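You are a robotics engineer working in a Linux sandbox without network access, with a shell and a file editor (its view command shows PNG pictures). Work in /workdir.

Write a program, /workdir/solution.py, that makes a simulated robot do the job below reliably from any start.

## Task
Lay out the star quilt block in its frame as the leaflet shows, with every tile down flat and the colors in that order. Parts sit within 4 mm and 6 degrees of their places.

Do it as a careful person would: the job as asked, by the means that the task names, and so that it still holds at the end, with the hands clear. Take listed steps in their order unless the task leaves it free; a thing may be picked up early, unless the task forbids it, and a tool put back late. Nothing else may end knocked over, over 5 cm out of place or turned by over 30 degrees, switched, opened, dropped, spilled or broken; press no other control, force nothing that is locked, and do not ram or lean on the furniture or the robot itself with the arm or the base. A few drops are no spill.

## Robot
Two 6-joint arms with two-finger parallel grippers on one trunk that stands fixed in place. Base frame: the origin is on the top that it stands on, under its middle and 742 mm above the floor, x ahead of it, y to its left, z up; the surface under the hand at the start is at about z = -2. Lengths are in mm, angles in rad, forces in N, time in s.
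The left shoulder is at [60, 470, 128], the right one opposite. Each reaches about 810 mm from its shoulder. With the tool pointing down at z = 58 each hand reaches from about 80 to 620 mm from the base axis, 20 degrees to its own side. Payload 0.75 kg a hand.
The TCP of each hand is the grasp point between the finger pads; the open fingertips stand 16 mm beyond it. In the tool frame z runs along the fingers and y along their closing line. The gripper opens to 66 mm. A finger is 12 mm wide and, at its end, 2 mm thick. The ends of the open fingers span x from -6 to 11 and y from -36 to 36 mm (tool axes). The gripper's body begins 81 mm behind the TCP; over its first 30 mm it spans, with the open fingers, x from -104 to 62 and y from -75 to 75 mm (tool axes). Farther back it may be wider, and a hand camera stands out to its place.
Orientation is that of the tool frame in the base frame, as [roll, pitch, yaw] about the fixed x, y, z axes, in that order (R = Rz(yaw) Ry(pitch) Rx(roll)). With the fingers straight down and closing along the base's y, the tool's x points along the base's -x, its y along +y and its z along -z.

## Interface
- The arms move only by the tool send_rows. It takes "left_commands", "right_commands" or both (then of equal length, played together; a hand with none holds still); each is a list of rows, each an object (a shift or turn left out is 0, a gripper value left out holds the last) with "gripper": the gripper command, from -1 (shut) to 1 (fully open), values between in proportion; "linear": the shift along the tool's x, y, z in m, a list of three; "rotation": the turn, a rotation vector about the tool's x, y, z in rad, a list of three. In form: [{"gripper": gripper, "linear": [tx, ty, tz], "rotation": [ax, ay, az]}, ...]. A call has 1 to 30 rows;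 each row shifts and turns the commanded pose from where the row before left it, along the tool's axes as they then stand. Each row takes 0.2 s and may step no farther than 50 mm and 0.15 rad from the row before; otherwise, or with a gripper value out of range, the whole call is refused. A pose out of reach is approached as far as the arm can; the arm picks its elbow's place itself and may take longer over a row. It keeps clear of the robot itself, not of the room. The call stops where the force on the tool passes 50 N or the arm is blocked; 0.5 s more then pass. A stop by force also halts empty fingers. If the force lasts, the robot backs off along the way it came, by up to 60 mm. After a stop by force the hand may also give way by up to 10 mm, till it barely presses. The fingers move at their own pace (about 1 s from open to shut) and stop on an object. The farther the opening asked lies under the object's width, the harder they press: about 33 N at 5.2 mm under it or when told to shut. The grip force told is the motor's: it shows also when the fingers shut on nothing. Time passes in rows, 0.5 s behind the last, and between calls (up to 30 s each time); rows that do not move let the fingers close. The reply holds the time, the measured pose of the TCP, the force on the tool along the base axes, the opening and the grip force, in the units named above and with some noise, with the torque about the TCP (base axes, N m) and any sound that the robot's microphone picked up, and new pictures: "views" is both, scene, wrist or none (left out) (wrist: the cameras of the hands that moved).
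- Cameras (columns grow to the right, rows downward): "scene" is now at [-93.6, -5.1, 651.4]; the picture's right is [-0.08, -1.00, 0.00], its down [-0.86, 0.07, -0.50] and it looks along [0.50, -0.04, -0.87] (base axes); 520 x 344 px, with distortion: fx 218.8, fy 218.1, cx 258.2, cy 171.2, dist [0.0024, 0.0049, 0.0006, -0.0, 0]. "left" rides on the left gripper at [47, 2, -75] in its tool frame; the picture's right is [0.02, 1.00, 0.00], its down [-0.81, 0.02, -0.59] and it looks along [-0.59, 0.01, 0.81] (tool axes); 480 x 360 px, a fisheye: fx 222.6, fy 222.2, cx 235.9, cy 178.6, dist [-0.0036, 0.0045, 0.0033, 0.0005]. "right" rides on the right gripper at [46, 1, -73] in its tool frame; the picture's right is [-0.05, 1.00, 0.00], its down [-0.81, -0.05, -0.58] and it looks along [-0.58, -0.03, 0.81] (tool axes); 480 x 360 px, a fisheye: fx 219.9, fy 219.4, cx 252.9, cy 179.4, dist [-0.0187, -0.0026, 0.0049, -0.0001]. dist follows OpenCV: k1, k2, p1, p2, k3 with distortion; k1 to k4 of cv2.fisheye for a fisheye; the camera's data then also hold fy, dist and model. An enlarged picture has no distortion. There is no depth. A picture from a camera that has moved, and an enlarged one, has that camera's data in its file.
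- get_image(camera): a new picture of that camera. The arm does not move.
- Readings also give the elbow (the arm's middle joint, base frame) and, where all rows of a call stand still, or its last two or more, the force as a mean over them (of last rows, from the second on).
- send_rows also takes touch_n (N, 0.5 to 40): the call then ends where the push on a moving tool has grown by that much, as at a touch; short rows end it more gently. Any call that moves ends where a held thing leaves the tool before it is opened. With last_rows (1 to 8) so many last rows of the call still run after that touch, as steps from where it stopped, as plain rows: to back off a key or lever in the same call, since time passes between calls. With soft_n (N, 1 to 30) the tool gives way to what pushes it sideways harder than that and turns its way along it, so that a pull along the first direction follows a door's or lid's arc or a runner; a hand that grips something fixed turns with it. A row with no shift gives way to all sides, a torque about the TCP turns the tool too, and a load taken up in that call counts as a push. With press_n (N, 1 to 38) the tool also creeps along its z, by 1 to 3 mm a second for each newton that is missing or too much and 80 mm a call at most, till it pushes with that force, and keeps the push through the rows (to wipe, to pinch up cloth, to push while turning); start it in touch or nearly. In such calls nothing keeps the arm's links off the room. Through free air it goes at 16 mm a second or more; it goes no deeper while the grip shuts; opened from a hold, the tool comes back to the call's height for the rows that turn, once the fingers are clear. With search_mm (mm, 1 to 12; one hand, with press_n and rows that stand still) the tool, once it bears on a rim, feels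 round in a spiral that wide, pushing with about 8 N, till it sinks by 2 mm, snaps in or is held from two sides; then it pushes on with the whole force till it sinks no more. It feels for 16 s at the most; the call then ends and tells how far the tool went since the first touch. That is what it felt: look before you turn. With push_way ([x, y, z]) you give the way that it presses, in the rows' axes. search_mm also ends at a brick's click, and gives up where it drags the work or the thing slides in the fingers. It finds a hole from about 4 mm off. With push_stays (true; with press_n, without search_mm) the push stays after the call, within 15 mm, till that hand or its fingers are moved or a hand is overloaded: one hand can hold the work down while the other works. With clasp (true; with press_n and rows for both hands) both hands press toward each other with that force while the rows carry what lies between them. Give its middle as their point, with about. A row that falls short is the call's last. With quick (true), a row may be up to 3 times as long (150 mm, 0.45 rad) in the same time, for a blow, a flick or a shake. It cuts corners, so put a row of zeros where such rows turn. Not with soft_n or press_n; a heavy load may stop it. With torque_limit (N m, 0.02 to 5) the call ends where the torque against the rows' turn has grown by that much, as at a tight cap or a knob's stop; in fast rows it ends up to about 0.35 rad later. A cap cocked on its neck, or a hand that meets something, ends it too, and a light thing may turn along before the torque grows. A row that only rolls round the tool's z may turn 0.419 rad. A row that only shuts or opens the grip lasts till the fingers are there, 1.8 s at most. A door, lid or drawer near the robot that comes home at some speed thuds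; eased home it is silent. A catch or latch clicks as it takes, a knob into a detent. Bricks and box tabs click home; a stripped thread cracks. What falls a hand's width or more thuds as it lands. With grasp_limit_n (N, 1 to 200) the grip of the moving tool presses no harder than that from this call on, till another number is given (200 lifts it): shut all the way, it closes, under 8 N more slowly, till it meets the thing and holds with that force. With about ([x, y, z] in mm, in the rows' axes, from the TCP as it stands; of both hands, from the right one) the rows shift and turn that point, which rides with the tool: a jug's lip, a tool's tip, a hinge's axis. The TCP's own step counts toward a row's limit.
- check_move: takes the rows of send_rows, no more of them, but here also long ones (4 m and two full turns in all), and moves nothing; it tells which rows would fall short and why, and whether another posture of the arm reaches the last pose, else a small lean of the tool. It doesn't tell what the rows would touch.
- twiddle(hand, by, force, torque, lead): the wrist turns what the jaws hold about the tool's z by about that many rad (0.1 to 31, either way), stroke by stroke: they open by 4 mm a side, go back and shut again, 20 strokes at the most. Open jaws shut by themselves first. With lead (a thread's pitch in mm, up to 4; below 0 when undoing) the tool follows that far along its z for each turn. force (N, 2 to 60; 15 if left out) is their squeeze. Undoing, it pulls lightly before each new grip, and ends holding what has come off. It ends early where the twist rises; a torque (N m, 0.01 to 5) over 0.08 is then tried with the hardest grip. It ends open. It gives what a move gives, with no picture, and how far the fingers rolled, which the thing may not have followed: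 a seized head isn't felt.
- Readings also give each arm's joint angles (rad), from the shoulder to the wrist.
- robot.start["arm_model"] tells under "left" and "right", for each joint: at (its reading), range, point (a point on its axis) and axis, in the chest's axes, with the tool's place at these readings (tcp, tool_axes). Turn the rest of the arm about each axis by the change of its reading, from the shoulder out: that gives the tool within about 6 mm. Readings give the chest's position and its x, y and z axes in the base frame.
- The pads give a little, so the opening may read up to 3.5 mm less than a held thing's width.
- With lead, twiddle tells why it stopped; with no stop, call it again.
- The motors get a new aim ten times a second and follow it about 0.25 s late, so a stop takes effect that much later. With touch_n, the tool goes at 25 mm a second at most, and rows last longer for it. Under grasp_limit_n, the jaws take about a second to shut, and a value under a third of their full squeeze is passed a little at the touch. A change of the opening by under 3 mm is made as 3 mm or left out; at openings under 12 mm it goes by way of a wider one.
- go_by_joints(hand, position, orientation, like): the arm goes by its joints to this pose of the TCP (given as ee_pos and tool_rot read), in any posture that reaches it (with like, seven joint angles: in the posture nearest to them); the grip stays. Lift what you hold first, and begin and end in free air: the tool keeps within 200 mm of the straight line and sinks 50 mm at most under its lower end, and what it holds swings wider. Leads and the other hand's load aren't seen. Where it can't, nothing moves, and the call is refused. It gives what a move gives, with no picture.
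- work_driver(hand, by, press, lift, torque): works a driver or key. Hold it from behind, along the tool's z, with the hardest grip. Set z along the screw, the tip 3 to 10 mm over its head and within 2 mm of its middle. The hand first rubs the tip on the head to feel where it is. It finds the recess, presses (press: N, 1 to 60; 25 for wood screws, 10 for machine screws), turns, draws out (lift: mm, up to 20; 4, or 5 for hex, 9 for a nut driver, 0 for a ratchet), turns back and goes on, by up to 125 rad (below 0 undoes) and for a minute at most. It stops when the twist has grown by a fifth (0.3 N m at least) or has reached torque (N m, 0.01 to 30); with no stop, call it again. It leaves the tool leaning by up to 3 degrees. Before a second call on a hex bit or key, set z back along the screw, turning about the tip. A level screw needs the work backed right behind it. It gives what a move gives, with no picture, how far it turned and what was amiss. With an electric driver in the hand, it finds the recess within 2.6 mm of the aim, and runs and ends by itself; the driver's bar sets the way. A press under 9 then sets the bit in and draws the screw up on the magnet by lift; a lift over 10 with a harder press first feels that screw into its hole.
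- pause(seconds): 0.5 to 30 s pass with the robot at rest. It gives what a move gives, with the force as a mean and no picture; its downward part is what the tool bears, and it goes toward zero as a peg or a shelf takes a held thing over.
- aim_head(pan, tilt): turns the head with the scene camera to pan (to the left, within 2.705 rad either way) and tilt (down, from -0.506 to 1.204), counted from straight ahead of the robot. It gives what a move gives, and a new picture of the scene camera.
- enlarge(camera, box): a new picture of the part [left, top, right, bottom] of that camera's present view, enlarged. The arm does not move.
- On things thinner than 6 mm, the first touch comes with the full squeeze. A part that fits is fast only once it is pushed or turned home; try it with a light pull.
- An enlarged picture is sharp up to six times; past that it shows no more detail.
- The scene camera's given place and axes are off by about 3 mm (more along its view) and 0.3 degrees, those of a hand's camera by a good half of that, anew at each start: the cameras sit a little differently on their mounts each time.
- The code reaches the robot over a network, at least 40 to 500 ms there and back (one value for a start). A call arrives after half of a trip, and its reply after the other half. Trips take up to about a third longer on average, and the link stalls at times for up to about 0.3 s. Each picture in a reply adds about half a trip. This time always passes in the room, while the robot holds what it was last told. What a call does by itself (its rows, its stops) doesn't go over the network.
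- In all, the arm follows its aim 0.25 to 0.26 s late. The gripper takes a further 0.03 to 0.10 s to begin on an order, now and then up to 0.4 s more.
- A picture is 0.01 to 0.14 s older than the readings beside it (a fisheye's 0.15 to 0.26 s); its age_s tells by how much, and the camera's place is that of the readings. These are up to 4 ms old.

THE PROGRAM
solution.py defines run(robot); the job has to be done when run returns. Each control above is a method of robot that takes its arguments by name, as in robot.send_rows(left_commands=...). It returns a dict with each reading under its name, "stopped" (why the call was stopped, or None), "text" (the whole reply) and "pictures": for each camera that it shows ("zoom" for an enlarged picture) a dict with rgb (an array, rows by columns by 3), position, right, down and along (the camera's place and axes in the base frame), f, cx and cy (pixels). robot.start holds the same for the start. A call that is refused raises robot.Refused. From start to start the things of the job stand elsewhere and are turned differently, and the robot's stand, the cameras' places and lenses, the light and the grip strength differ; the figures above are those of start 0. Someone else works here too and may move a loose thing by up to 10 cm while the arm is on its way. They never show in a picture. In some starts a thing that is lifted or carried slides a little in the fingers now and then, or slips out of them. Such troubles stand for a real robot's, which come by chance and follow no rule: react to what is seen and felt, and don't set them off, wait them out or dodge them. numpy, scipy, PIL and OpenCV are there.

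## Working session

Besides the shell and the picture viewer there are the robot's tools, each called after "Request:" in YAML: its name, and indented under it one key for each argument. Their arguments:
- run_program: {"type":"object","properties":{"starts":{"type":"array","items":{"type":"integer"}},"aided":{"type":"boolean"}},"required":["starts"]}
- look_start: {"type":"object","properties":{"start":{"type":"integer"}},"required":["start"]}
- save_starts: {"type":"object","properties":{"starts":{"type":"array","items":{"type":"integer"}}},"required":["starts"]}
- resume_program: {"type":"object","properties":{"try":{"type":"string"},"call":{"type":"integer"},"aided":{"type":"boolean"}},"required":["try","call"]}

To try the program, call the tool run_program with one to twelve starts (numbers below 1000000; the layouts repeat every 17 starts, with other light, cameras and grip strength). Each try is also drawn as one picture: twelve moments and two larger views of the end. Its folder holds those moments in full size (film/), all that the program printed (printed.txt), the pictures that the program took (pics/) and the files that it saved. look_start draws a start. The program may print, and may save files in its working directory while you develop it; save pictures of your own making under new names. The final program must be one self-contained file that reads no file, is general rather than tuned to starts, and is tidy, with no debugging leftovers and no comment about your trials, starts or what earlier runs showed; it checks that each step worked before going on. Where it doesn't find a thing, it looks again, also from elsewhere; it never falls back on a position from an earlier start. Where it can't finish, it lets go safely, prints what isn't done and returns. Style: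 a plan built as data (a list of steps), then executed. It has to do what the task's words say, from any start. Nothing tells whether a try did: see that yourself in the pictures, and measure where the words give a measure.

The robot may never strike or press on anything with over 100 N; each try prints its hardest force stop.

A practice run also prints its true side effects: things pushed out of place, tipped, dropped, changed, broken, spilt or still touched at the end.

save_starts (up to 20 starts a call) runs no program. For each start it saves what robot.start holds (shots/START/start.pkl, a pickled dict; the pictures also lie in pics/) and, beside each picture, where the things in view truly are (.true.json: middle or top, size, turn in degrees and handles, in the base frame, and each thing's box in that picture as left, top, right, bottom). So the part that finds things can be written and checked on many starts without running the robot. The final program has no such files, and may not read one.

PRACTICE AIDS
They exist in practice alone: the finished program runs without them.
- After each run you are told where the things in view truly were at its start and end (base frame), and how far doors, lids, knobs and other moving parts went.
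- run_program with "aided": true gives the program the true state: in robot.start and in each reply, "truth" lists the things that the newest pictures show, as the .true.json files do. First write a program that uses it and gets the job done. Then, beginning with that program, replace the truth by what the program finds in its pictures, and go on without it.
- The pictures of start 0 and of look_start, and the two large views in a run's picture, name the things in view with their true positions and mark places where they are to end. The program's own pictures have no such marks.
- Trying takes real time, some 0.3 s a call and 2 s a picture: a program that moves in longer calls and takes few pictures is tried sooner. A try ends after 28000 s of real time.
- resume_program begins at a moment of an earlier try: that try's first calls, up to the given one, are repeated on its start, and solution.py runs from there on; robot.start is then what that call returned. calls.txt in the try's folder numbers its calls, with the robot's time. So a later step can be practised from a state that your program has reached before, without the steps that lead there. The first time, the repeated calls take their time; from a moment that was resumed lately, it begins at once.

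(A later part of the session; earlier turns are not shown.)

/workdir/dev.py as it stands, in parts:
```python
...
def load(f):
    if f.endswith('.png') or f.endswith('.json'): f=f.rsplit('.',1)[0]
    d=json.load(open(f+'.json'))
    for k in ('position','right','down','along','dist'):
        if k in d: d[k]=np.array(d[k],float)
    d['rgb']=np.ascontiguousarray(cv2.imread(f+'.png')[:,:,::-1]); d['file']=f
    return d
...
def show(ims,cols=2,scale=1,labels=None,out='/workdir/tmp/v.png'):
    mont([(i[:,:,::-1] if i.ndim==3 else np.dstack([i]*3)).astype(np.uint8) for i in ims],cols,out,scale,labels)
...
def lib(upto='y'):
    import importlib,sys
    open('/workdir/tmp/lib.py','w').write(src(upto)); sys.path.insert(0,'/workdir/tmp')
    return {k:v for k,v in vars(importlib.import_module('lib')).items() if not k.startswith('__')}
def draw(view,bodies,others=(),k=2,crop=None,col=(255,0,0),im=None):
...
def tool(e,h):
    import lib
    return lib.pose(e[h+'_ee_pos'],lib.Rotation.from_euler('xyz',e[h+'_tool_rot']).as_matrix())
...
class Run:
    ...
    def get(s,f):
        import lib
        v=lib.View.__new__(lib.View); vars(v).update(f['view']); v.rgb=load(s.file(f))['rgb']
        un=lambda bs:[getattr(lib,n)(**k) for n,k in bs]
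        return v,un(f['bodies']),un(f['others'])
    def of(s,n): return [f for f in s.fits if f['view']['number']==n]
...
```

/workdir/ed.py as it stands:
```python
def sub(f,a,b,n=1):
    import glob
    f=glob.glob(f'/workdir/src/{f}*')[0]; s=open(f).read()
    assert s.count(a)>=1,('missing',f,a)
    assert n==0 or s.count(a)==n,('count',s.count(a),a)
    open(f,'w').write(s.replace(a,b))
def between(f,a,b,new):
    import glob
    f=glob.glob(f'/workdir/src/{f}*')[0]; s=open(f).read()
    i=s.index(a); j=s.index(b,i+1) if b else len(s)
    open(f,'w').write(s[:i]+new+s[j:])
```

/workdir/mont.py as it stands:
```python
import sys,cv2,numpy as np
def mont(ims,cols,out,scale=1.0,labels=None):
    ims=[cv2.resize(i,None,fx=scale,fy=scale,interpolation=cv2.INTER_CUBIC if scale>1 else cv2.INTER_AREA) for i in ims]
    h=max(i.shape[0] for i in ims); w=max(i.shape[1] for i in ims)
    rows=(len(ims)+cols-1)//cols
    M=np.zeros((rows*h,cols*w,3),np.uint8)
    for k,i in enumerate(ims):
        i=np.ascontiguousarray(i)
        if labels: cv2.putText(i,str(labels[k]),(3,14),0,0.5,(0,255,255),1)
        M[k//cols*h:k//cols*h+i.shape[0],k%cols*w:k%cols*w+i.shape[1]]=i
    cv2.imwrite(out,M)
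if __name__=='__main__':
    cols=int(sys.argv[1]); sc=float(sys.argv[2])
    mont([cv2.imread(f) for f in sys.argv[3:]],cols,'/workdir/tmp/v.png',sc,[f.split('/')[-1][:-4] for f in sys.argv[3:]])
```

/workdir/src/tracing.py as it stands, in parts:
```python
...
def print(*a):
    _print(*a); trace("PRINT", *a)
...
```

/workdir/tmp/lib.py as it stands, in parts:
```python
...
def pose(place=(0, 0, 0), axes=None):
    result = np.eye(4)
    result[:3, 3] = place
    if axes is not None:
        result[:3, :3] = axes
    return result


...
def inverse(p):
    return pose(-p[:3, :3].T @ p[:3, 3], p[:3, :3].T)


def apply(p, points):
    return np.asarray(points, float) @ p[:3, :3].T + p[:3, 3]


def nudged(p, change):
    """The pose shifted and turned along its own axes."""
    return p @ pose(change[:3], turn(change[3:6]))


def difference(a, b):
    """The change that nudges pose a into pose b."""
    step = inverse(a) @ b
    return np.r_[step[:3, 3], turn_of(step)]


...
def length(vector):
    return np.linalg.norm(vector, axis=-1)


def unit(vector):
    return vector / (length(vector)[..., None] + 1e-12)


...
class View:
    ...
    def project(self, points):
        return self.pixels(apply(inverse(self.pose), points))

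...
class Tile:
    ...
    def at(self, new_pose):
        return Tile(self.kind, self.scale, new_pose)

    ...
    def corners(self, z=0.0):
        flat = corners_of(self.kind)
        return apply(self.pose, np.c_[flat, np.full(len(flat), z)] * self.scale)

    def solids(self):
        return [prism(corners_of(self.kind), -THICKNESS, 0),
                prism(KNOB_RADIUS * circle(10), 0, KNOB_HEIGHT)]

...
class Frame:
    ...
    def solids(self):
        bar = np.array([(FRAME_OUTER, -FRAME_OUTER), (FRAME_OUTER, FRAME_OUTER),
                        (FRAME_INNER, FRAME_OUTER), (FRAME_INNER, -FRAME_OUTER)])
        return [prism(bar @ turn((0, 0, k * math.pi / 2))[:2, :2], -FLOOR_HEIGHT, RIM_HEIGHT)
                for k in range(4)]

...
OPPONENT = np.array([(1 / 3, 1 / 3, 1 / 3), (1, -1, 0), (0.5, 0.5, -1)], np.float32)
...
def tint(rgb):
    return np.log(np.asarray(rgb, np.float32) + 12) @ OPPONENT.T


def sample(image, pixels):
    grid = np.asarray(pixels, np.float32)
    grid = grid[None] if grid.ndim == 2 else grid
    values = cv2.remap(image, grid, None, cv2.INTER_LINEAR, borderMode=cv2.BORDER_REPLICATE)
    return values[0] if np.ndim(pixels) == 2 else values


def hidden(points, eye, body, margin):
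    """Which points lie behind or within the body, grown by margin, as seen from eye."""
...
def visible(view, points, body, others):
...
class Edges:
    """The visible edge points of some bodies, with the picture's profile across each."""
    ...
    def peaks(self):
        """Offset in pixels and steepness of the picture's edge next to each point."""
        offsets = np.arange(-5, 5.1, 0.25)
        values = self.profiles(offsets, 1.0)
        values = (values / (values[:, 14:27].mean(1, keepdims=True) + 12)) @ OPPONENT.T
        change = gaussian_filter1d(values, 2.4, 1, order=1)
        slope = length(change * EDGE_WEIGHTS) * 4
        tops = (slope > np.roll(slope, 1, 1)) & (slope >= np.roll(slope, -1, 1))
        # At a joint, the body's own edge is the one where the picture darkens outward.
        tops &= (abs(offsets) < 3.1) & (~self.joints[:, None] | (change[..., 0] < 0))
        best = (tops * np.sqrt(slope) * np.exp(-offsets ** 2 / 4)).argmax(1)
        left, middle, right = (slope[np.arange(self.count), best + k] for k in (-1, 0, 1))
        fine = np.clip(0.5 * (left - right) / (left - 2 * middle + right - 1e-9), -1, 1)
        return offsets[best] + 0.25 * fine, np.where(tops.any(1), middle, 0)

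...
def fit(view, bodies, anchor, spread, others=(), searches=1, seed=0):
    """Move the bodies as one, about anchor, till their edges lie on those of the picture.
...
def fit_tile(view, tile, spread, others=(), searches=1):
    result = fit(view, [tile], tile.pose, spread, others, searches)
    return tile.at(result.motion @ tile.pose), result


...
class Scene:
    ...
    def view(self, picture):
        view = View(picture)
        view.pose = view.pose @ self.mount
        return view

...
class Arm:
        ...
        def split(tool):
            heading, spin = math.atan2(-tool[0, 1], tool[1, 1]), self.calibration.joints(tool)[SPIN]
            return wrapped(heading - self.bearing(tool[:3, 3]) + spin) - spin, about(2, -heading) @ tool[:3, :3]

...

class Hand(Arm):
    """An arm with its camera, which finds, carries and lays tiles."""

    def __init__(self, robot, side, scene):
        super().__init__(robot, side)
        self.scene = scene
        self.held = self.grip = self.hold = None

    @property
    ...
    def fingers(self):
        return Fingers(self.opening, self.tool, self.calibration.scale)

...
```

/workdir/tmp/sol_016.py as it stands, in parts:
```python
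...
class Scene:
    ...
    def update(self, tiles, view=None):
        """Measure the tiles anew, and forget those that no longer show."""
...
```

View /workdir/tmp/v.png

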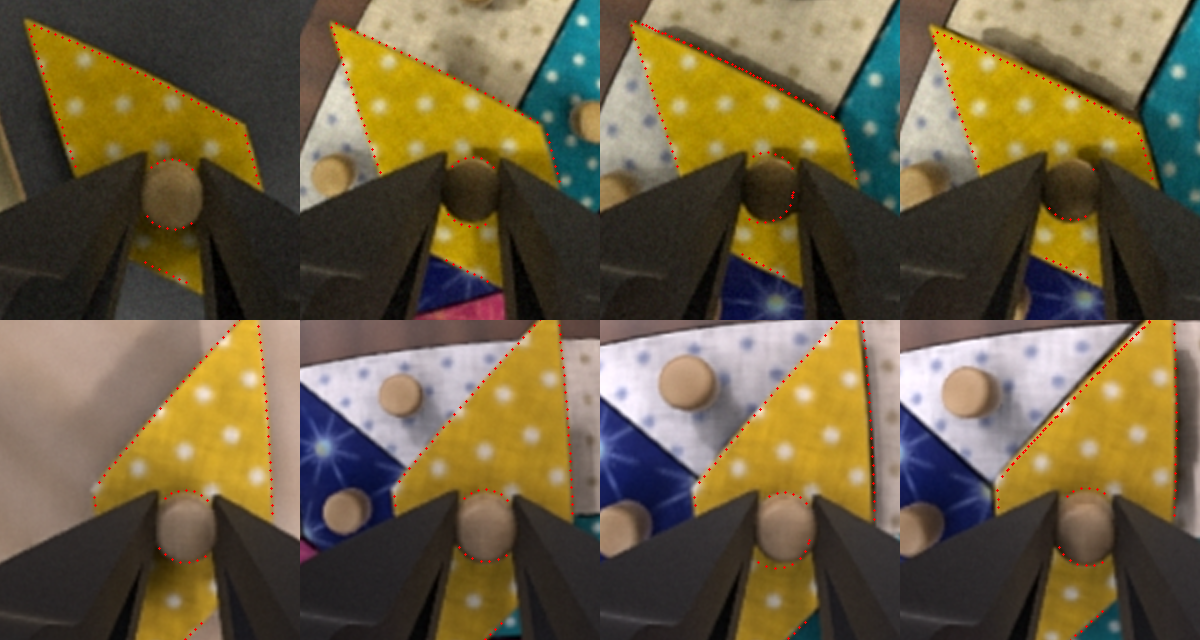

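```bash
cd /workdir && export OMP_NUM_THREADS=1 && nproc && cat > t29.py <<'E'
# collect in-hand pictures per move
from dev import *
globals().update(lib()); import lib as B
import sys
out=[]
for d in sorted(glob.glob('runs/'+sys.argv[1])):
    R=Run(os.path.basename(d))
    for m in '\n'.join(R.lines).split('=== MOVE')[1:]:
        seq=[]
        for l in m.split('\n'):
            if l.startswith('hold'):
                n=int(l.split()[-1]); F=[f for f in R.of(n) if len(f['bodies'])==1 and f['bodies'][0][0]=='Tile']
                v,b,o=R.get(F[0]); far=max(F,key=lambda f:f['result']['quality']); f=far if far['result']['quality']>F[0]['result']['quality']+.15 else F[0]
                seq.append(dict(n=n,view=v,guess=b[0],fingers=o[0],found=f['result']['motion']@f['bodies'][0][1]['pose'],q=f['result']['quality']))
        if seq: out.append((d[-2:],seq))
pickle.dump(out,open('tmp/holds.pkl','wb'))
E
python3 t29.py '018_*'; cat > t30.py <<'E'
from dev import *
globals().update(lib()); import lib as B
import time
H=pickle.load(open('tmp/holds.pkl','rb'))
def weave(view):
    light=tint(view.rgb)[...,0]
    return cv2.GaussianBlur(light,(0,0),1)-cv2.GaussianBlur(light,(0,0),3)
def pattern(view,tile,fing):
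    g=np.stack(np.meshgrid(np.arange(-55,55.),np.arange(-30,30.),[0]),-1).reshape(-1,3)
    P=tile.solids()[0][:-2]; g=g[(g@P[:,:3].T<P[:,3]-3).all(1)]*tile.scale
    w=apply(tile.pose,g); eye=view.pose[:3,3]
    ok=visible(view,w,tile,[])&~hidden(w,eye,fing,2.5)
    return g[ok],sample(weave(view),view.project(w[ok]))
def anchor(tile,tool):
    z=tile[:3,2]; x=unit(np.cross(tool[:3,1],z)); return pose(tile[:3,3]+10*z,np.column_stack([x,np.cross(z,x),z]))
S=np.array([1,1,1,.02,.02,.02])
def track(view,p,pat,A):
    im=weave(view)
    def corr(c): return np.corrcoef(sample(im,view.project(apply(nudged(A,c*S)@inverse(A)@p,pat[0]))),pat[1])[0,1]
    r=minimize(lambda c:-corr(c)+.001*c@c,np.zeros(6),jac='3-point',options=dict(finite_diff_rel_step=None,eps=.1,maxiter=20)) if 0 else minimize(lambda c:-corr(c)+.001*c@c,np.zeros(6),method='COBYLA',options=dict(rhobeg=.4,maxiter=120))
    return nudged(A,r.x*S)@inverse(A)@p,corr(r.x),corr(np.zeros(6))
np.set_printoptions(precision=1,floatmode='fixed'); D=np.array([1,1,1,57.3,57.3,57.3]); C=[]
for s,seq in H:
    a=seq[0]; hold=inverse(a['fingers'].pose)@a['found']; pat=pattern(a['view'],a['guess'].at(a['found']),a['fingers'])
    for b in seq[1:]:
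        T=b['fingers'].pose; p=T@hold; A=anchor(p,T)
        r0=track(b['view'],p,pat,A); r1=track(b['view'],b['found'],pat,A); r=r0 if r0[1]>r1[1]-.03 else r1
        d=difference(A,r[0]@inverse(p)@A)*D; e=difference(A,b['found']@inverse(r[0])@A)*D
        C.append((r0[2],r[1],abs(d).max(),*e))
        if abs(d).max()>1 or r0[2]<.7 or abs(e).max()>1.8: print(s,b['n'],b['guess'].kind[:3],'c0 %.2f c %.2f'%(r0[2],r[1]),d,'edge',e,'q %.2f %.2f'%(a['q'],b['q']))
        hold=inverse(T)@r[0]
C=np.array(C); print(np.percentile(C[C[:,2]<1,0],[0,1,5,25,50]),np.median(abs(C[:,3:]),0))
E
time python3 t30.py
```

```text
1
14 47 squ c0 0.64 c 0.67 [-0.1 -0.0 -0.2 -0.2  0.5 -0.0] edge [ 0.0 -0.0  0.2  0.3 -0.7  0.0] q 0.74 0.84
14 48 squ c0 0.67 c 0.67 [ 0.0 -0.0 -0.0  0.0 -0.0  0.0] edge [ 0.0 -0.0  0.3  0.4 -0.8 -0.0] q 0.74 0.86
14 71 tri c0 0.62 c 0.63 [-0.1 -0.0 -0.1 -0.0  0.4 -0.1] edge [ 0.0  0.0  0.3  0.0 -0.4 -0.0] q 0.81 0.82
14 72 tri c0 0.63 c 0.63 [-0.0  0.0  0.0 -0.0 -0.0 -0.0] edge [ 0.0  0.1  0.4 -0.1 -0.4 -0.0] q 0.81 0.83
14 83 tri c0 0.19 c 0.92 [-0.2  0.1 -0.1  0.7  0.6 -3.6] edge [ 0.3 -0.1 -0.6 -0.7 -0.7 -0.7] q 0.85 0.83
14 89 tri c0 -0.00 c 0.38 [ 0.0 -1.5  0.2  0.2 -0.1  0.4] edge [-0.2  1.5  0.1 -0.1  0.4  4.9] q 0.96 0.96
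14 90 tri c0 0.38 c 0.38 [-0.0 -0.0  0.0 -0.0 -0.0  0.0] edge [-0.0  1.5  0.1 -0.1  0.6  5.3] q 0.96 0.97
14 107 pin c0 0.47 c 0.86 [-0.2  0.2 -3.3 -0.2  0.8 -0.1] edge [-0.0 -0.0 -0.7  0.6 -0.6 -0.0] q 0.88 0.90
14 138 yel c0 0.97 c 0.97 [-0.0 -0.0  0.0  0.0 -0.0  0.0] edge [ 0.7 -1.4  1.9  6.3  1.8 -0.6] q 0.78 0.73
14 139 yel c0 0.44 c 0.94 [-0.6  0.2 -0.6  0.6  2.1 -2.7] edge [ 1.1  0.3  0.1 -1.3  4.1 -0.2] q 0.78 0.68
16 59 squ c0 0.64 c 0.76 [ 0.5 -0.1  0.7 -0.1 -0.1 -0.2] edge [-0.6 -0.0 -0.7  0.0 -0.2  0.3] q 0.98 0.89
16 65 squ c0 0.15 c 0.79 [ 0.0 -0.1  0.6  0.1  0.5  4.9] edge [-0.0  0.1 -1.1 -0.2 -0.6  0.6] q 0.80 0.79
16 71 tri c0 0.66 c 0.72 [ 0.3 -0.3  0.0 -0.0  0.4 -0.1] edge [-0.3  0.2 -0.1  0.0 -0.5  0.1] q 0.99 0.96
16 72 tri c0 0.68 c 0.69 [ 0.0 -0.0  0.4  0.0 -0.0 -0.0] edge [-0.3  0.1 -0.4 -0.0 -0.5  0.0] q 0.99 0.97
16 89 tri c0 0.21 c 0.46 [ 1.0 -1.0 -0.4 -0.4 -0.3  0.4] edge [-1.0  0.7 -7.1  1.1 -4.0  0.0] q 0.92 0.85
16 90 tri c0 0.39 c 0.46 [-1.0  0.7 -6.2  1.0 -4.0 -0.0] edge [-0.1  0.1 -0.5  0.1  0.1 -0.0] q 0.92 0.88
16 107 pin c0 0.69 c 0.71 [ 0.1  0.0  0.4 -0.0 -0.0  0.0] edge [-0.1 -0.0 -0.5 -0.1  0.0 -0.2] q 0.84 0.82
17 54 squ c0 0.60 c 0.66 [ 0.4 -0.0  0.7 -0.0 -0.0  0.0] edge [-0.4  0.1 -0.2  0.0  0.1 -0.3] q 0.69 0.92
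17 55 squ c0 0.68 c 0.70 [-0.0  0.1  0.6  0.5  0.5  0.5] edge [-0.5 -0.0 -0.7 -0.5 -0.4 -0.7] q 0.69 0.92
17 78 tri c0 0.52 c 0.54 [-0.1  0.0 -0.0  0.5  0.5 -0.0] edge [ 0.1 -0.1  0.0 -0.6 -0.4 -0.0] q 0.80 0.74
17 79 tri c0 0.65 c 0.65 [ 0.0 -0.0  0.0  0.0  0.0  0.0] edge [ 0.1 -0.0  0.0 -0.7 -0.4 -0.0] q 0.80 0.81
17 84 tri c0 0.59 c 0.65 [-0.3 -0.1 -0.0 -0.1  0.5 -0.0] edge [ 0.3  0.0  0.3  0.0 -0.8 -0.0] q 0.83 0.88
17 85 tri c0 0.63 c 0.64 [ 0.0  0.4 -0.1 -0.0 -0.0  0.5] edge [ 0.2 -0.4  0.6  0.0 -0.9 -0.6] q 0.83 0.90
17 90 tri c0 0.44 c 0.49 [-0.2 -0.1 -0.1  0.0  0.5 -0.0] edge [ 0.3  0.3 -0.2 -0.1 -0.7 -0.1] q 0.96 0.94
17 91 tri c0 0.51 c 0.51 [-0.0  0.0 -0.0  0.0 -0.0 -0.0] edge [ 0.2  0.3  0.1 -0.1 -0.7 -0.1] q 0.96 0.97
17 108 pin c0 0.33 c 0.34 [ 0.4 -0.0  0.4 -0.0  0.5  0.5] edge [-0.4 -0.0 -0.4 -0.2 -0.3 -0.4] q 0.96 0.95
17 109 pin c0 0.31 c 0.32 [ 0.0 -0.0  0.5 -0.0  0.0 -0.0] edge [-0.6  0.3 -0.4 -0.2 -0.3 -0.1] q 0.96 0.81
17 140 yel c0 0.94 c 0.94 [-0.0 -0.0 -0.0  0.0  0.0  0.0] edge [-0.4  0.7  2.0 -2.6  2.0  0.2] q 0.85 0.77
18 71 tri c0 0.61 c 0.64 [-0.2 -0.0 -0.1  0.4  0.5 -0.2] edge [ 0.2 -0.0 -0.1 -0.5 -0.7  0.5] q 0.82 0.86
18 72 tri c0 0.67 c 0.68 [0.1 0.1 0.0 0.2 0.6 0.5] edge [ 0.1 -0.1 -0.1 -0.7 -1.4 -0.1] q 0.82 0.89
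18 83 tri c0 0.60 c 0.78 [ 0.1  0.1 -2.8 -0.2  1.1  0.2] edge [-0.4 -0.1 -0.2  1.0 -3.4  0.1] q 0.79 0.98
18 84 tri c0 0.79 c 0.79 [ 0.0  0.0 -0.1 -0.1  0.0  0.0] edge [-0.2  0.0 -0.1  1.1 -3.3  0.2] q 0.79 0.99
18 147 yel c0 0.87 c 0.88 [ 0.1  0.0  0.4 -0.0 -0.0 -0.0] edge [ 0.6  1.0 -0.2 -2.6  1.4 -0.2] q 0.75 0.87
18 148 yel c0 0.93 c 0.93 [ 0.0  0.0  0.4 -0.0 -0.0 -0.0] edge [ 0.5  0.8 -0.4 -2.6  1.6 -0.6] q 0.75 0.71
18 153 yel c0 0.77 c 0.85 [-0.1  0.1 -1.2  0.7  0.4 -0.4] edge [-0.4  0.3  0.9 -0.7 -0.4  0.3] q 0.91 0.81
18 154 yel c0 0.85 c 0.86 [ 0.0 -0.1 -0.0  0.5 -0.0  0.0] edge [-1.2 -1.9  0.5  4.5  1.2  0.4] q 0.91 0.85
18 155 yel c0 0.83 c 0.86 [ 0.3 -0.2 -0.8  0.8  0.3  0.5] edge [-0.9 -1.3  1.3  3.7  0.8  0.7] q 0.91 0.77
18 156 yel c0 0.86 c 0.86 [ 0.0 -0.0 -0.0  0.5 -0.0  0.0] edge [-0.6  0.0 -3.3 -3.6 -4.2  1.0] q 0.91 0.79
18 157 yel c0 0.87 c 0.88 [-0.1 -0.2 -0.1 -0.0 -0.1  0.3] edge [-0.4  0.2 -3.0 -3.7 -3.9  0.4] q 0.91 0.74
19 78 tri c0 0.48 c 0.58 [-0.5  0.2  0.1 -0.3  0.6  0.7] edge [ 0.6 -0.3 -0.3  0.3 -0.7 -0.5] q 0.79 0.84
19 79 tri c0 0.59 c 0.59 [ 0.0 -0.0 -0.0 -0.0  0.0 -0.0] edge [ 0.6 -0.3 -0.4  0.3 -0.8 -0.5] q 0.79 0.82
19 108 pin c0 0.50 c 0.88 [ 0.0  0.3 -5.7 -0.5  0.6  1.0] edge [-0.0  0.1  0.0 -0.0 -0.5 -0.4] q 0.88 0.85
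19 114 pin c0 0.62 c 0.62 [-0.0 -0.0  0.4  0.5 -0.0  0.0] edge [ 0.0  0.1 -0.5 -0.7 -0.1 -0.0] q 0.99 0.98
19 115 pin c0 0.67 c 0.67 [ 0.0  0.0  0.0  0.0 -0.0  0.1] edge [ 0.0  0.1 -0.3 -0.8 -0.0  0.0] q 0.99 0.96
20 53 squ c0 0.68 c 0.68 [-0.0 -0.1 -0.1 -0.0 -0.0  0.0] edge [-0.4 -0.1  0.3  0.2 -0.2 -0.1] q 0.83 0.93
20 54 squ c0 0.69 c 0.69 [-0.0 -0.0 -0.0 -0.0  0.1 -0.0] edge [-0.5 -0.1  0.7  0.3 -0.4 -0.0] q 0.83 0.96
20 80 tri c0 0.66 c 0.69 [-0.1  0.1 -0.0  0.5  0.5 -0.2] edge [ 0.2 -0.3 -0.4 -0.5 -0.7  0.2] q 0.98 0.95
20 81 tri c0 0.68 c 0.68 [ 0.1 -0.0  0.4  0.0 -0.0  0.0] edge [ 0.1 -0.3 -1.1 -0.6 -0.8  0.2] q 0.98 0.94
21 72 squ c0 0.31 c 0.82 [ 0.1 -0.2  0.6  0.4 -0.3  3.7] edge [-0.2  0.2 -0.9 -0.3  0.1  0.5] q 0.95 0.87
21 84 squ c0 0.60 c 0.66 [ 0.4 -0.0  0.6 -0.1 -0.0 -0.1] edge [-0.3  0.1 -0.7 -0.1 -0.0  0.1] q 0.96 0.97
21 85 squ c0 0.69 c 0.70 [-0.0  0.0  0.5 -0.1  0.5 -0.0] edge [-0.3  0.2 -1.0 -0.1 -0.5  0.2] q 0.96 0.97
21 96 tri c0 0.57 c 0.65 [-0.5  0.0 -0.2  0.0  0.5  0.1] edge [ 0.4 -0.0  0.1 -0.1 -0.5  0.0] q 0.97 0.96
21 97 tri c0 0.63 c 0.64 [ 0.2 -0.0 -0.1 -0.1  0.0 -0.0] edge [ 0.2 -0.0  0.3 -0.1 -0.6 -0.0] q 0.97 0.98
21 132 pin c0 0.65 c 0.65 [ 0.0 -0.0  0.5 -0.0 -0.0  0.0] edge [-0.0 -0.0 -0.8 -0.1  0.1 -0.1] q 0.99 0.98
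21 133 pin c0 0.67 c 0.67 [-0.0  0.0  0.0  0.0  0.0 -0.0] edge [-0.0  0.0 -0.8 -0.2  0.2 -0.0] q 0.99 0.99
21 138 pin c0 0.63 c 0.65 [ 0.1  0.0  0.5 -0.0  0.0  0.1] edge [-0.2 -0.0 -0.5  0.0 -0.3 -0.0] q 0.99 0.99
21 139 pin c0 0.66 c 0.67 [-0.0  0.0  0.4  0.0  0.0  0.0] edge [-0.2 -0.0 -0.8  0.1 -0.3 -0.0] q 0.99 0.99
21 162 yel c0 0.28 c 0.86 [-0.1 -0.0 -7.0  3.4 -0.0  0.5] edge [ 0.4  0.3  7.3 -3.5  0.2 -0.5] q 0.81 0.54
21 163 yel c0 0.84 c 0.90 [ 0.0 -0.2 -2.3 -0.9 -0.8  0.1] edge [-0.0 -0.3  0.6 -0.6  0.1 -0.5] q 0.81 0.86
22 51 squ c0 0.69 c 0.69 [ 0.0  0.0  0.4  0.0 -0.0 -0.0] edge [ 0.1  0.1  0.1 -0.1  0.2 -0.1] q 0.91 0.98
22 86 tri c0 0.60 c 0.74 [ 0.4  0.0  0.9 -0.2 -0.1 -0.1] edge [-0.4  0.1 -0.9  0.2 -0.1  0.3] q 0.80 0.78
23 66 squ c0 0.16 c 0.85 [ 0.2 -0.0 -0.3  0.1  1.3 -5.2] edge [-0.1  0.0  0.2 -0.1 -1.7 -0.2] q 0.96 0.96
23 67 squ c0 0.88 c 0.89 [ 0.1  0.0 -0.0 -0.0  0.0 -0.1] edge [-0.3 -0.0  0.2 -0.1 -1.9 -0.3] q 0.96 0.98
23 72 tri c0 0.49 c 0.53 [-0.3 -0.1 -0.7 -0.2  0.5  0.4] edge [ 0.4  0.1  0.6  0.3 -0.7 -0.5] q 0.83 0.79
23 73 tri c0 0.56 c 0.56 [ 0.0  0.0 -0.0 -0.0  0.0  0.0] edge [ 0.3  0.1  0.7  0.4 -0.9 -0.6] q 0.83 0.83
23 78 tri c0 0.23 c 0.95 [-0.2  0.0 -5.6  0.3  0.5 -0.2] edge [ 0.1  0.0  0.1 -0.0 -0.5  0.1] q 0.99 0.94
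23 114 pin c0 0.47 c 0.49 [ 0.1 -0.0  0.4 -0.0 -0.0 -0.0] edge [-0.1  0.0 -0.5  0.1 -0.2  0.0] q 0.90 0.70
23 115 pin c0 0.51 c 0.53 [-0.1  0.1  0.6 -0.1 -0.1  0.5] edge [-0.1 -0.1 -0.9  0.2 -0.3 -0.5] q 0.90 0.96
23 126 tea c0 0.92 c 0.98 [-0.1 -0.1 -1.3 -0.3 -0.1  0.0] edge [-0.2 -0.2 -0.1  0.2 -0.2 -0.2] q 0.91 0.99
23 138 yel c0 0.94 c 0.95 [ 0.0 -0.0  0.5  0.0 -0.0 -0.0] edge [-0.9 -0.4  2.5  0.7 -1.7 -0.8] q 0.71 0.96
23 139 yel c0 0.93 c 0.93 [-0.0 -0.0 -0.0 -0.0  0.0  0.0] edge [-0.7 -0.1  2.1  0.8 -1.8 -0.9] q 0.71 0.91
24 71 tri c0 0.65 c 0.66 [-0.0  0.0 -0.1  0.5  0.4  0.0] edge [-0.0 -0.1 -0.0 -0.5 -0.6  0.1] q 0.98 0.96
24 72 tri c0 0.61 c 0.61 [ 0.0 -0.0 -0.0 -0.0 -0.0 -0.0] edge [-0.0 -0.0 -0.0 -0.5 -0.7  0.1] q 0.98 0.98
24 83 tri c0 0.48 c 0.50 [-0.1  0.1  0.1  0.3  0.5 -0.0] edge [-0.1 -0.1 -0.6 -0.4 -0.7  0.5] q 0.83 0.88
24 84 tri c0 0.65 c 0.69 [-0.0  0.1 -0.1  0.3  0.7  0.7] edge [-0.1 -0.3 -0.9 -0.7 -1.3 -0.2] q 0.83 0.97
25 60 squ c0 0.63 c 0.79 [-0.0 -0.2 -2.4  0.6 -0.6  0.3] edge [ 0.1  0.4 -2.6 -1.1  0.5  0.0] q 0.94 0.98
25 61 squ c0 0.79 c 0.79 [ 0.0  0.0 -0.0  0.0 -0.0 -0.0] edge [ 0.0  0.4 -2.6 -1.0  0.5  0.2] q 0.94 0.98
25 84 tri c0 0.68 c 0.71 [-0.2 -0.1  0.0  0.0  0.1 -0.0] edge [ 0.3  0.1 -0.0 -0.1 -0.3  0.1] q 0.98 0.98
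25 126 tea c0 0.11 c 0.98 [-0.3 -0.1 -1.3  0.3 -0.8  6.6] edge [ 0.3 -0.1  1.0 -0.4  0.6  0.3] q 0.85 0.99
25 132 yel c0 0.97 c 0.97 [ 0.1 -0.0  0.4  0.1  0.0 -0.0] edge [-0.7  0.0  3.1 -1.8 -1.0  0.1] q 0.80 0.89
25 133 yel c0 0.97 c 0.97 [-0.0  0.0  0.4 -0.0  0.0  0.0] edge [-0.6  0.0  2.6 -1.8 -1.3  0.0] q 0.80 0.74
25 138 yel c0 0.87 c 0.88 [ 0.1 -0.1  0.4 -0.0 -0.0 -0.0] edge [-0.4  0.5 -0.8 -3.2 -1.5 -0.8] q 0.85 0.92
25 139 yel c0 0.90 c 0.90 [ 0.0  0.0 -0.0 -0.0 -0.0  0.0] edge [-0.3  0.2 -1.1 -3.5 -1.5 -0.3] q 0.85 0.69
[0.2 0.4 0.6 0.8 0.9] [0.1 0.1 0.3 0.1 0.2 0.1]
real	0m27.118s
user	0m26.260s
sys	0m0.848s
```

```bash
cd /workdir && export OMP_NUM_THREADS=1 && cat > t31.py <<'E'
from dev import *
globals().update(lib()); import lib as B
H=pickle.load(open('tmp/holds.pkl','rb')); K={}
for s,seq in H:
    for i,a in enumerate(seq[:3]):
        h=inverse(a['fingers'].pose)@a['found']; p=apply(h,(0,0,10))
        K.setdefault((a['guess'].kind,i),[]).append((*p,57.3*h[1,2],a['q']))
for k,v in K.items():
    v=np.array(v); print(k,np.median(v,0),'sd',1.48*np.median(abs(v-np.median(v,0)),0),'max',abs(v-np.median(v,0)).max(0)[[0,1,3]])
def crop(a):
    return draw(a['view'],[a['guess'].at(a['found'])],[a['fingers']],3)[250:640,530:930]
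Y=[(s,seq[0]) for s,seq in H if seq[0]['guess'].kind=='yellow']; Y.sort(key=lambda x:x[1]['q'])
print([(s,a['n'],round(float(a['q']),2)) for s,a in Y[:6]]); show([crop(a) for s,a in Y[:6]],3)
E
python3 t31.py
```

```text
('square', 0) [ 2.07 -0.03 11.86 -0.07  0.86] sd [0.78 0.12 0.5  0.33 0.09] max [2.52 0.62 0.82]
('square', 1) [ 2.06 -0.01 11.93 -0.07  0.91] sd [0.76 0.1  0.62 0.35 0.08] max [2.48 0.66 0.77]
('square', 2) [ 2.17  0.01 11.81 -0.01  0.94] sd [0.77 0.1  0.66 0.35 0.06] max [2.6  0.74 0.79]
('triangle', 0) [ 1.95 -0.02 11.83  0.07  0.94] sd [0.63 0.1  0.65 0.34 0.08] max [1.93 0.67 0.98]
('triangle', 1) [ 1.88 -0.02 11.93  0.03  0.92] sd [0.86 0.11 0.69 0.42 0.08] max [3.23 0.64 1.15]
('triangle', 2) [ 1.96 -0.03 11.94  0.01  0.94] sd [0.81 0.11 0.63 0.39 0.07] max [3.17 0.62 1.09]
('navy', 0) [ 2.   -0.04 11.66  0.02  0.97] sd [0.68 0.14 0.69 0.54 0.02] max [1.93 0.64 0.97]
('navy', 1) [ 1.86 -0.07 11.84 -0.06  0.98] sd [0.68 0.17 0.7  0.5  0.02] max [1.97 0.63 0.79]
('navy', 2) [ 1.88 -0.06 11.8  -0.16  0.93] sd [0.7  0.23 0.75 0.39 0.08] max [1.98 0.69 0.75]
('pink', 0) [ 2.13 -0.   12.03 -0.    0.98] sd [0.73 0.15 0.49 0.31 0.02] max [1.35 0.74 0.91]
('pink', 1) [ 2.07  0.01 12.07 -0.    0.96] sd [0.64 0.12 0.39 0.19 0.03] max [2.42 0.75 0.75]
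('pink', 2) [ 2.14  0.07 12.01  0.02  0.94] sd [0.61 0.09 0.49 0.29 0.07] max [2.48 0.79 0.75]
('teal', 0) [ 1.86 -0.08 11.94 -0.15  0.91] sd [0.5  0.17 0.51 0.42 0.04] max [1.54 0.4  0.91]
('teal', 1) [ 1.88 -0.09 11.95 -0.14  0.97] sd [0.45 0.17 0.64 0.39 0.03] max [1.82 0.31 0.71]
('teal', 2) [ 2.05 -0.08 11.92 -0.19  0.88] sd [0.52 0.11 0.51 0.4  0.16] max [1.91 0.4  1.3 ]
('yellow', 0) [ 2.08 -0.09 11.66 -0.    0.82] sd [0.49 0.39 0.52 0.45 0.11] max [1.65 0.65 3.58]
('yellow', 1) [ 2.13 -0.02 11.37  0.05  0.91] sd [0.64 0.42 0.88 0.49 0.06] max [1.99 0.86 2.16]
('yellow', 2) [ 2.18 -0.03 11.25 -0.06  0.79] sd [0.72 0.38 1.14 0.68 0.1 ] max [3.69 1.43 6.52]
[('16', 130, 0.57), ('19', 137, 0.69), ('15', 137, 0.69), ('23', 137, 0.71), ('15', 131, 0.74), ('18', 146, 0.75)]
```

View /workdir/tmp/v.png

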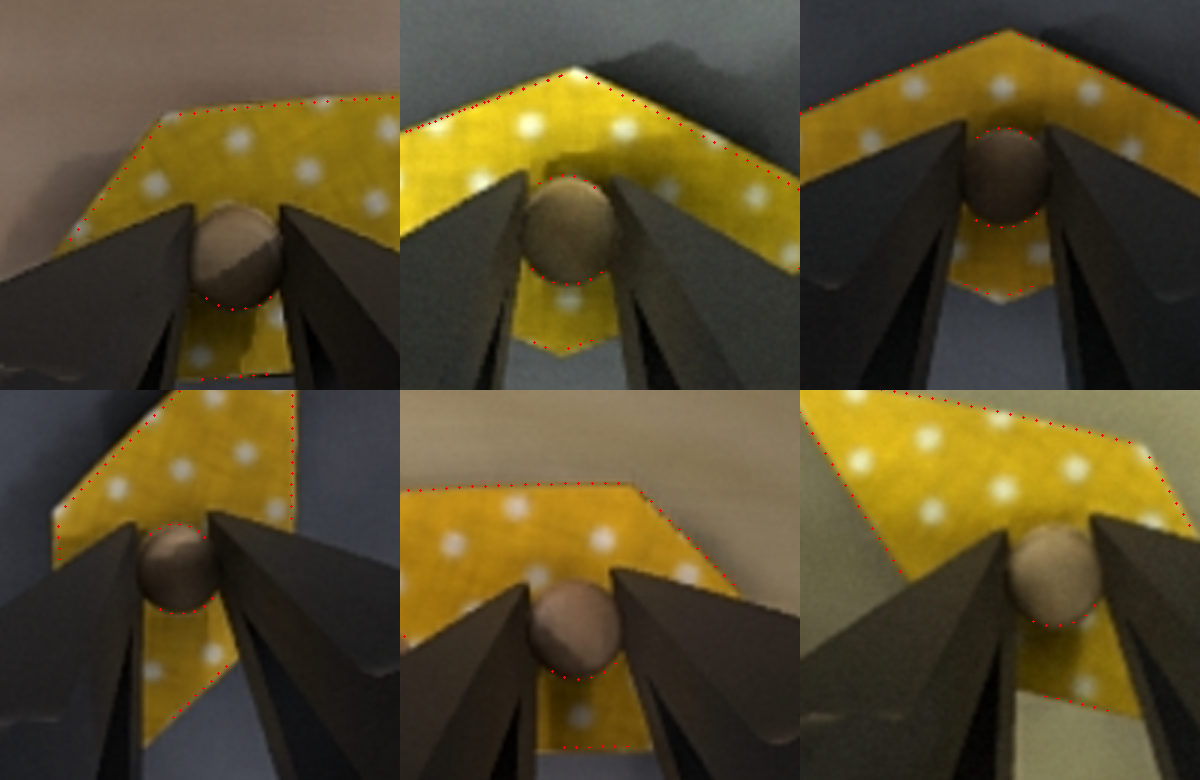

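```bash
cd /workdir && export OMP_NUM_THREADS=1 && cat > t32.py <<'E'
from dev import *
globals().update(lib()); import lib as B
import inspect,textwrap
H=pickle.load(open('tmp/holds.pkl','rb'))
src0=textwrap.dedent(inspect.getsource(B.Edges.peaks))
old='values = (values / (values[:, 14:27].mean(1, keepdims=True) + 12)) @ OPPONENT.T'
V={'now':old,
 'g2':'values = np.square(values); values = (values / (values[:, 14:27].mean(1, keepdims=True) + 900)/2) @ OPPONENT.T',
 'g2all':'values = np.square(values); values = (values / (values[:, 14:27].mean((1,2), keepdims=True) + 600)/2) @ OPPONENT.T',
 'g1all':'values = (values / (values[:, 14:27].mean((1,2), keepdims=True) + 12)) @ OPPONENT.T'}
for name,new in V.items():
    ns={}; exec(src0.replace(old,new),vars(B),ns); B.Edges.peaks=ns['peaks']; K={}
    for s,seq in H:
        hs=[]
        for a in seq[:3]:
            g=a['guess'].at(a['found'])
            if g.kind=='yellow' and s!='21': g=g.at(a['fingers'].pose@inverse(seq[0]['fingers'].pose)@seq[0]['guess'].pose)
            t,r=fit_tile(a['view'],g,(1.2,1.2,1.5,.015,.015,.05),[a['fingers']])
            h=inverse(a['fingers'].pose)@t.pose; p=apply(h,(0,0,10)); hs.append(p)
            K.setdefault(g.kind,[]).append((*p,57.3*h[1,2],r.quality,p[2]-hs[0][2] if len(hs)>1 else np.nan))
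    for k,v in K.items():
        v=np.array(v); print(name,k[:4],'z %.2f'%np.median(v[:,2]),'q',np.percentile(v[:,4],[3,15,50]),'y %.2f'%v[:,1].std(),'dz',np.nanpercentile(abs(v[:,5]),[50,85]))
E
time python3 t32.py
```

```text
now squa z 11.86 q [0.76 0.81 0.91] y 0.19 dz [0.18 0.36]
now tria z 11.90 q [0.78 0.8  0.94] y 0.16 dz [0.16 0.5 ]
now navy z 11.78 q [0.69 0.87 0.97] y 0.22 dz [0.13 0.33]
now pink z 12.02 q [0.75 0.87 0.96] y 0.20 dz [0.16 0.5 ]
now teal z 11.94 q [0.66 0.74 0.95] y 0.16 dz [0.27 0.62]
now yell z 11.59 q [0.57 0.72 0.82] y 0.35 dz [0.58 1.38]
g2 squa z 12.21 q [0.72 0.8  0.88] y 0.20 dz [0.14 0.41]
g2 tria z 12.57 q [0.81 0.86 0.93] y 0.18 dz [0.18 0.45]
g2 navy z 11.13 q [0.58 0.75 0.86] y 0.30 dz [0.45 0.98]
g2 pink z 12.23 q [0.68 0.8  0.92] y 0.23 dz [0.69 1.17]
g2 teal z 11.84 q [0.53 0.75 0.86] y 0.30 dz [0.64 1.31]
g2 yell z 11.69 q [0.55 0.68 0.83] y 0.36 dz [0.62 1.39]
g2all squa z 12.16 q [0.66 0.75 0.86] y 0.20 dz [0.18 0.41]
g2all tria z 12.58 q [0.76 0.82 0.91] y 0.18 dz [0.23 0.51]
g2all navy z 11.15 q [0.73 0.79 0.86] y 0.32 dz [0.47 0.88]
g2all pink z 12.45 q [0.75 0.81 0.92] y 0.21 dz [0.53 0.91]
g2all teal z 11.86 q [0.73 0.8  0.9 ] y 0.22 dz [0.46 1.22]
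g2all yell z 11.08 q [0.71 0.81 0.92] y 0.29 dz [0.28 0.79]
g1all squa z 11.87 q [0.7  0.79 0.88] y 0.20 dz [0.15 0.36]
g1all tria z 11.95 q [0.77 0.8  0.93] y 0.17 dz [0.15 0.49]
g1all navy z 11.78 q [0.86 0.93 0.98] y 0.22 dz [0.19 0.36]
g1all pink z 12.04 q [0.81 0.87 0.97] y 0.19 dz [0.16 0.44]
g1all teal z 11.74 q [0.89 0.94 0.99] y 0.12 dz [0.24 0.55]
g1all yell z 11.05 q [0.84 0.89 0.96] y 0.29 dz [0.29 0.57]
real	0m31.349s
user	0m30.733s
sys	0m0.612s
```

```bash
cd /workdir && export OMP_NUM_THREADS=1 && python3 - <<'E'
from ed import *
sub('c_','values[:, 14:27].mean(1, keepdims=True) + 12','values[:, 14:27].mean((1, 2), keepdims=True) + 12')
E
cat > t33.py <<'E'
# re-run recorded fits with the present code
from dev import *
globals().update(lib()); import lib as B
import sys
K={}; rng=np.random.default_rng(0)
for d in sorted(glob.glob('runs/'+sys.argv[1])):
    R=Run(os.path.basename(d))
    for f in R.fits[2:]:
        b=f['bodies']; r=f['result']
        if r['quality']<.4: continue
        if b[0][0]=='Frame': key=('frame',f['view']['fisheye'],min(len(b),15)//5)
        else: key=('hand' if f['view']['fisheye'] else 'head','seat' if b[0][1]['seated'] else 'free',b[0][1]['kind'][:4])
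        if key[:2]==('head','free') and f['searches']>1: continue
        if rng.random()>{('head','seat'):.2,('head','free'):.6}.get(key[:2],.25): continue
        v,b,o=R.get(f); n=fit(v,b,f['anchor'],f['spread'],o,f['searches']); w='support' if key[0]=='frame' else 'quality'
        K.setdefault(key,[]).append((r[w],getattr(n,w),length((n.change-r['change'])[:3])))
for k in sorted(K,key=str):
    v=np.array(K[k]); print(*k,len(v),np.percentile(v[:,0],[0,10,50]),np.percentile(v[:,1],[0,10,50]),np.percentile(v[:,2],[50,90,100]))
E
time python3 t33.py '018_*'
```

```text
frame False 0 49 [0.82 0.87 0.95] [0.82 0.87 0.95] [0.02 0.04 0.1 ]
frame True 0 31 [0.8  0.83 0.89] [0.75 0.8  0.88] [0.05 0.24 0.52]
frame True 1 26 [0.73 0.78 0.84] [0.72 0.76 0.83] [0.05 0.1  0.11]
frame True 2 31 [0.68 0.79 0.84] [0.72 0.8  0.84] [0.05 0.09 0.1 ]
frame True 3 110 [0.68 0.78 0.86] [0.73 0.78 0.84] [0.16 0.52 5.41]
hand free navy 36 [0.64 0.67 0.96] [0.66 0.69 0.98] [0.06 0.25 0.33]
hand free pink 37 [0.54 0.79 0.94] [0.54 0.83 0.97] [0.12 0.3  0.76]
hand free squa 81 [0.61 0.73 0.9 ] [0.6  0.71 0.87] [0.03 0.13 0.97]
hand free teal 50 [0.46 0.59 0.86] [0.86 0.9  0.99] [0.44 1.82 3.03]
hand free tria 62 [0.51 0.79 0.89] [0.46 0.78 0.89] [0.04 0.11 0.24]
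hand free yell 106 [0.41 0.6  0.74] [0.49 0.76 0.93] [1.94 5.24 8.15]
head free navy 21 [0.66 0.81 0.85] [0.78 0.85 0.87] [0.03 0.06 0.21]
head free pink 12 [0.43 0.44 0.85] [0.29 0.33 0.87] [0.02 0.21 0.32]
head free squa 28 [0.41 0.42 0.85] [0.39 0.41 0.85] [0.01 0.02 0.08]
head free teal 15 [0.67 0.75 0.82] [0.82 0.85 0.88] [0.04 0.09 0.17]
head free tria 24 [0.64 0.81 0.86] [0.64 0.81 0.86] [0.01 0.02 0.04]
head free yell 19 [0.46 0.46 0.72] [0.23 0.3  0.84] [0.13 0.33 1.38]
head seat navy 42 [0.72 0.73 0.86] [0.72 0.73 0.86] [0.05 0.11 0.14]
head seat pink 21 [0.62 0.71 0.73] [0.72 0.72 0.75] [0.06 0.09 0.15]
head seat squa 151 [0.64 0.68 0.82] [0.62 0.68 0.82] [0.02 0.09 0.17]
head seat teal 19 [0.73 0.75 0.85] [0.72 0.73 0.85] [0.08 0.13 0.14]
head seat tria 112 [0.68 0.7  0.85] [0.67 0.71 0.84] [0.02 0.07 0.13]
head seat yell 11 [0.7  0.71 0.84] [0.64 0.64 0.72] [0.16 0.32 0.53]
real	1m22.280s
user	1m20.545s
sys	0m0.748s
```

```bash
cd /workdir && export OMP_NUM_THREADS=1 && python3 - <<'E'
from ed import *
sub('h_','''class Hand(Arm):''','''def fit_held(view, tile, fingers):
    """Fit a tile whose knob is between the pads: where it was, or where it has slid if that matches clearly better."""
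    closing, up = fingers.pose[:3, 1], tile.pose[:3, 2]
    across = unit(np.cross(closing, up))
    knob = pose(tile.place + 10 * up, np.column_stack([across, np.cross(up, across), up]))
    off = difference(knob, fingers.pose)[:3] @ knob[:3, :3].T @ closing
    anchor = pose(knob[:3, 3] + off * closing, np.column_stack([across, closing, np.cross(across, closing)]))
    tile = tile.at(anchor @ inverse(knob) @ tile.pose)
    result = fit(view, [tile], anchor, (0.8, 0.3, 0.8, 0.008, 0.012, 0.04), [fingers])
    if result.quality < 0.85:
        slid = [fit(view, [tile], anchor, (2, 0.3, 5, 0.02, 0.1, 0.15), [fingers], 2, seed) for seed in range(4)]
        result = max([result] + [r for r in slid if r.quality > result.quality + 0.1], key=lambda r: r.quality)
    return tile.at(result.motion @ tile.pose), result


class Hand(Arm):''')
E
cat > t34.py <<'E'
from dev import *
globals().update(lib()); import lib as B
H=pickle.load(open('tmp/holds.pkl','rb')); np.set_printoptions(precision=1,floatmode='fixed'); D=np.array([1,1,1,57.3,57.3,57.3]); rng=np.random.default_rng(0); E=[];Q=[]
for s,seq in H:
    hold=inverse(seq[0]['fingers'].pose)@seq[0]['guess'].pose
    for i,a in enumerate(seq):
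        T=a['fingers'].pose; t,r=fit_held(a['view'],a['guess'].at(T@hold),a['fingers']); d=difference(T@hold,t.pose)*D; hold=inverse(T)@t.pose; Q.append(r.quality)
        if i and abs(d).max()>1.2 or r.quality<.65: print(s,a['n'],i,t.kind[:3],d,'%.2f'%r.quality)
        if i==1:
            c=rng.uniform(-1,1,6)*(1,1,0,.09,.09,.25)+(0,0,rng.uniform(0,10),0,0,0)
            u,q=fit_held(a['view'],t.at(nudged(t.pose,c)),a['fingers']); e=length(u.corners()-t.corners()).max(); E.append(e)
            if e>2.5: print('   synth',s,a['n'],t.kind[:3],c*D,'%.1f %.2f %.2f'%(e,r.quality,q.quality))
print(np.percentile(E,[50,90,97]),np.percentile(Q,[0,1,10,50]))
E
time python3 t34.py
```

```text
14 83 1 tri [ 0.1 -0.2 -0.8 -0.1 -0.1 -4.2] 0.84
14 89 1 tri [-0.0  0.1  0.2  0.5 -0.2  5.5] 0.96
14 107 1 pin [ 0.3 -0.1 -3.0 -0.2  0.4 -0.2] 0.87
14 139 3 yel [-1.2 -0.1  0.4 -1.3  6.1 -2.6] 0.79
16 52 0 squ [-0.4  1.3 -0.3 -0.2  0.7  0.5] 0.63
16 65 1 squ [ 0.0 -0.0 -0.5 -0.1 -0.1  5.5] 0.80
16 89 1 tri [ 0.1  0.6 -7.2  5.2 -1.2  0.5] 0.80
   synth 17 72 tri [ -0.9  -1.0   4.5  -3.2   4.9 -11.2] 3.8 0.89 0.83
   synth 18 71 tri [ 0.6 -0.2  5.3 -2.3 -1.4  2.2] 3.7 0.88 0.86
18 83 1 tri [-0.4  0.1 -3.1  1.0  1.9  0.3] 0.97
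18 153 1 yel [ 0.1  0.0 -5.3 -0.2 -0.8 -0.0] 0.90
   synth 19 90 tri [-0.6 -0.2  3.8 -3.9 -0.8  3.5] 3.9 0.80 0.78
19 108 1 pin [-0.1  0.1 -5.7  0.2  0.2  0.6] 0.84
21 72 1 squ [-0.1 -0.0 -0.3  0.4 -0.2  4.3] 0.81
21 162 1 yel [ -0.6   0.2 -10.9   1.3   1.3  -0.0] 0.98
   synth 22 62 squ [ 0.9  0.3  3.5 -2.1 -0.7  1.9] 2.7 0.85 0.86
22 68 1 squ [ 0.1 -0.1 -1.6  0.1 -0.3 -0.4] 0.86
   synth 22 86 tri [  0.4   0.4   8.6   2.8  -4.3 -11.3] 13.6 0.77 0.82
23 66 1 squ [-0.0 -0.1 -0.1 -0.7  0.0 -5.5] 0.95
23 78 1 tri [-0.0  0.1 -5.6  0.0  0.0 -0.1] 0.93
   synth 23 102 nav [0.7 0.6 2.7 3.8 0.2 7.0] 2.8 0.99 0.94
23 126 1 tea [-0.1 -0.0 -2.5 -0.2  0.2  0.1] 0.99
25 60 1 squ [ 0.1 -0.1 -4.7 -0.6  0.2  0.4] 0.97
25 126 1 tea [ 0.1  0.0 -0.7  0.1  0.1  7.0] 0.99
[0.2 1.1 2.5] [0.6 0.7 0.8 0.9]
real	0m44.850s
user	0m41.615s
sys	0m3.207s
```

```bash
cd /workdir && python3 - <<'E'
import json
d=json.load(open('shots/1/pics/000_scene.true.json'))
print([k for k in d])
for t in d['things']:
    if 'tile' not in str(t.get('name',t)): print(t)
print(d['things'][-1])
E
cat runs/018_*/trace.txt | grep '^guess' | awk '{q=$NF; if (q<0.72) print $2,q}' | sort | tr '\n' ';'; echo; cat runs/018_*/trace.txt | grep '^seen' | awk '{q=$(NF-2); if (q<0.6) print $2,q}' | sort | tr '\n' ';'; echo;  cat runs/018_*/trace.txt | grep '^frame' | tr -d '[]' | awk '{if ($2*$2+$3*$3>0.3||$8<0.75) print}' | head -5; grep -h '^fingers' runs/018_*/trace.txt | awk '{printf $NF" "}'
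```

```text
['time_s', 'things']
{'name': 'square tile', 'centre': [502.0, -368.0, 17.0], 'size': [61.0, 61.0, 25.0], 'yaw': -148.0, 'tilt': 0, 'foot_top_z': [4.0, 29.0], 'box': [334, 131, 356, 148]}
navy 0.62;navy 0.66;navy 0.66;pink 0.57;pink 0.63;pink 0.68;teal 0.71;triangle 0.13;triangle 0.14;triangle 0.23;triangle 0.24;triangle 0.24;triangle 0.24;triangle 0.25;triangle 0.27;triangle 0.64;yellow 0.57;yellow 0.64;yellow 0.64;yellow 0.67;yellow 0.68;
navy 0.07;square 0.10;
frame -0.4 0.4 0.0 0.0 0.0 0.0 0.93
frame -0.5 0.8 0.0 0.0 0.0 -0.1 0.91
frame -0.4 0.6 0.0 0.0 0.0 -0.1 0.89
frame -0.4 0.6 0.0 0.0 0.0 -0.1 0.92
frame -0.4 0.6 0.0 0.0 0.0 -0.1 0.92
0.97 0.97 0.97 0.99 0.97 0.98 0.86 0.92 0.93 0.94 0.97 0.98 0.98 0.95 0.97 0.98 0.99 0.94 0.98 0.81 0.97 0.98 0.98 0.98 
```

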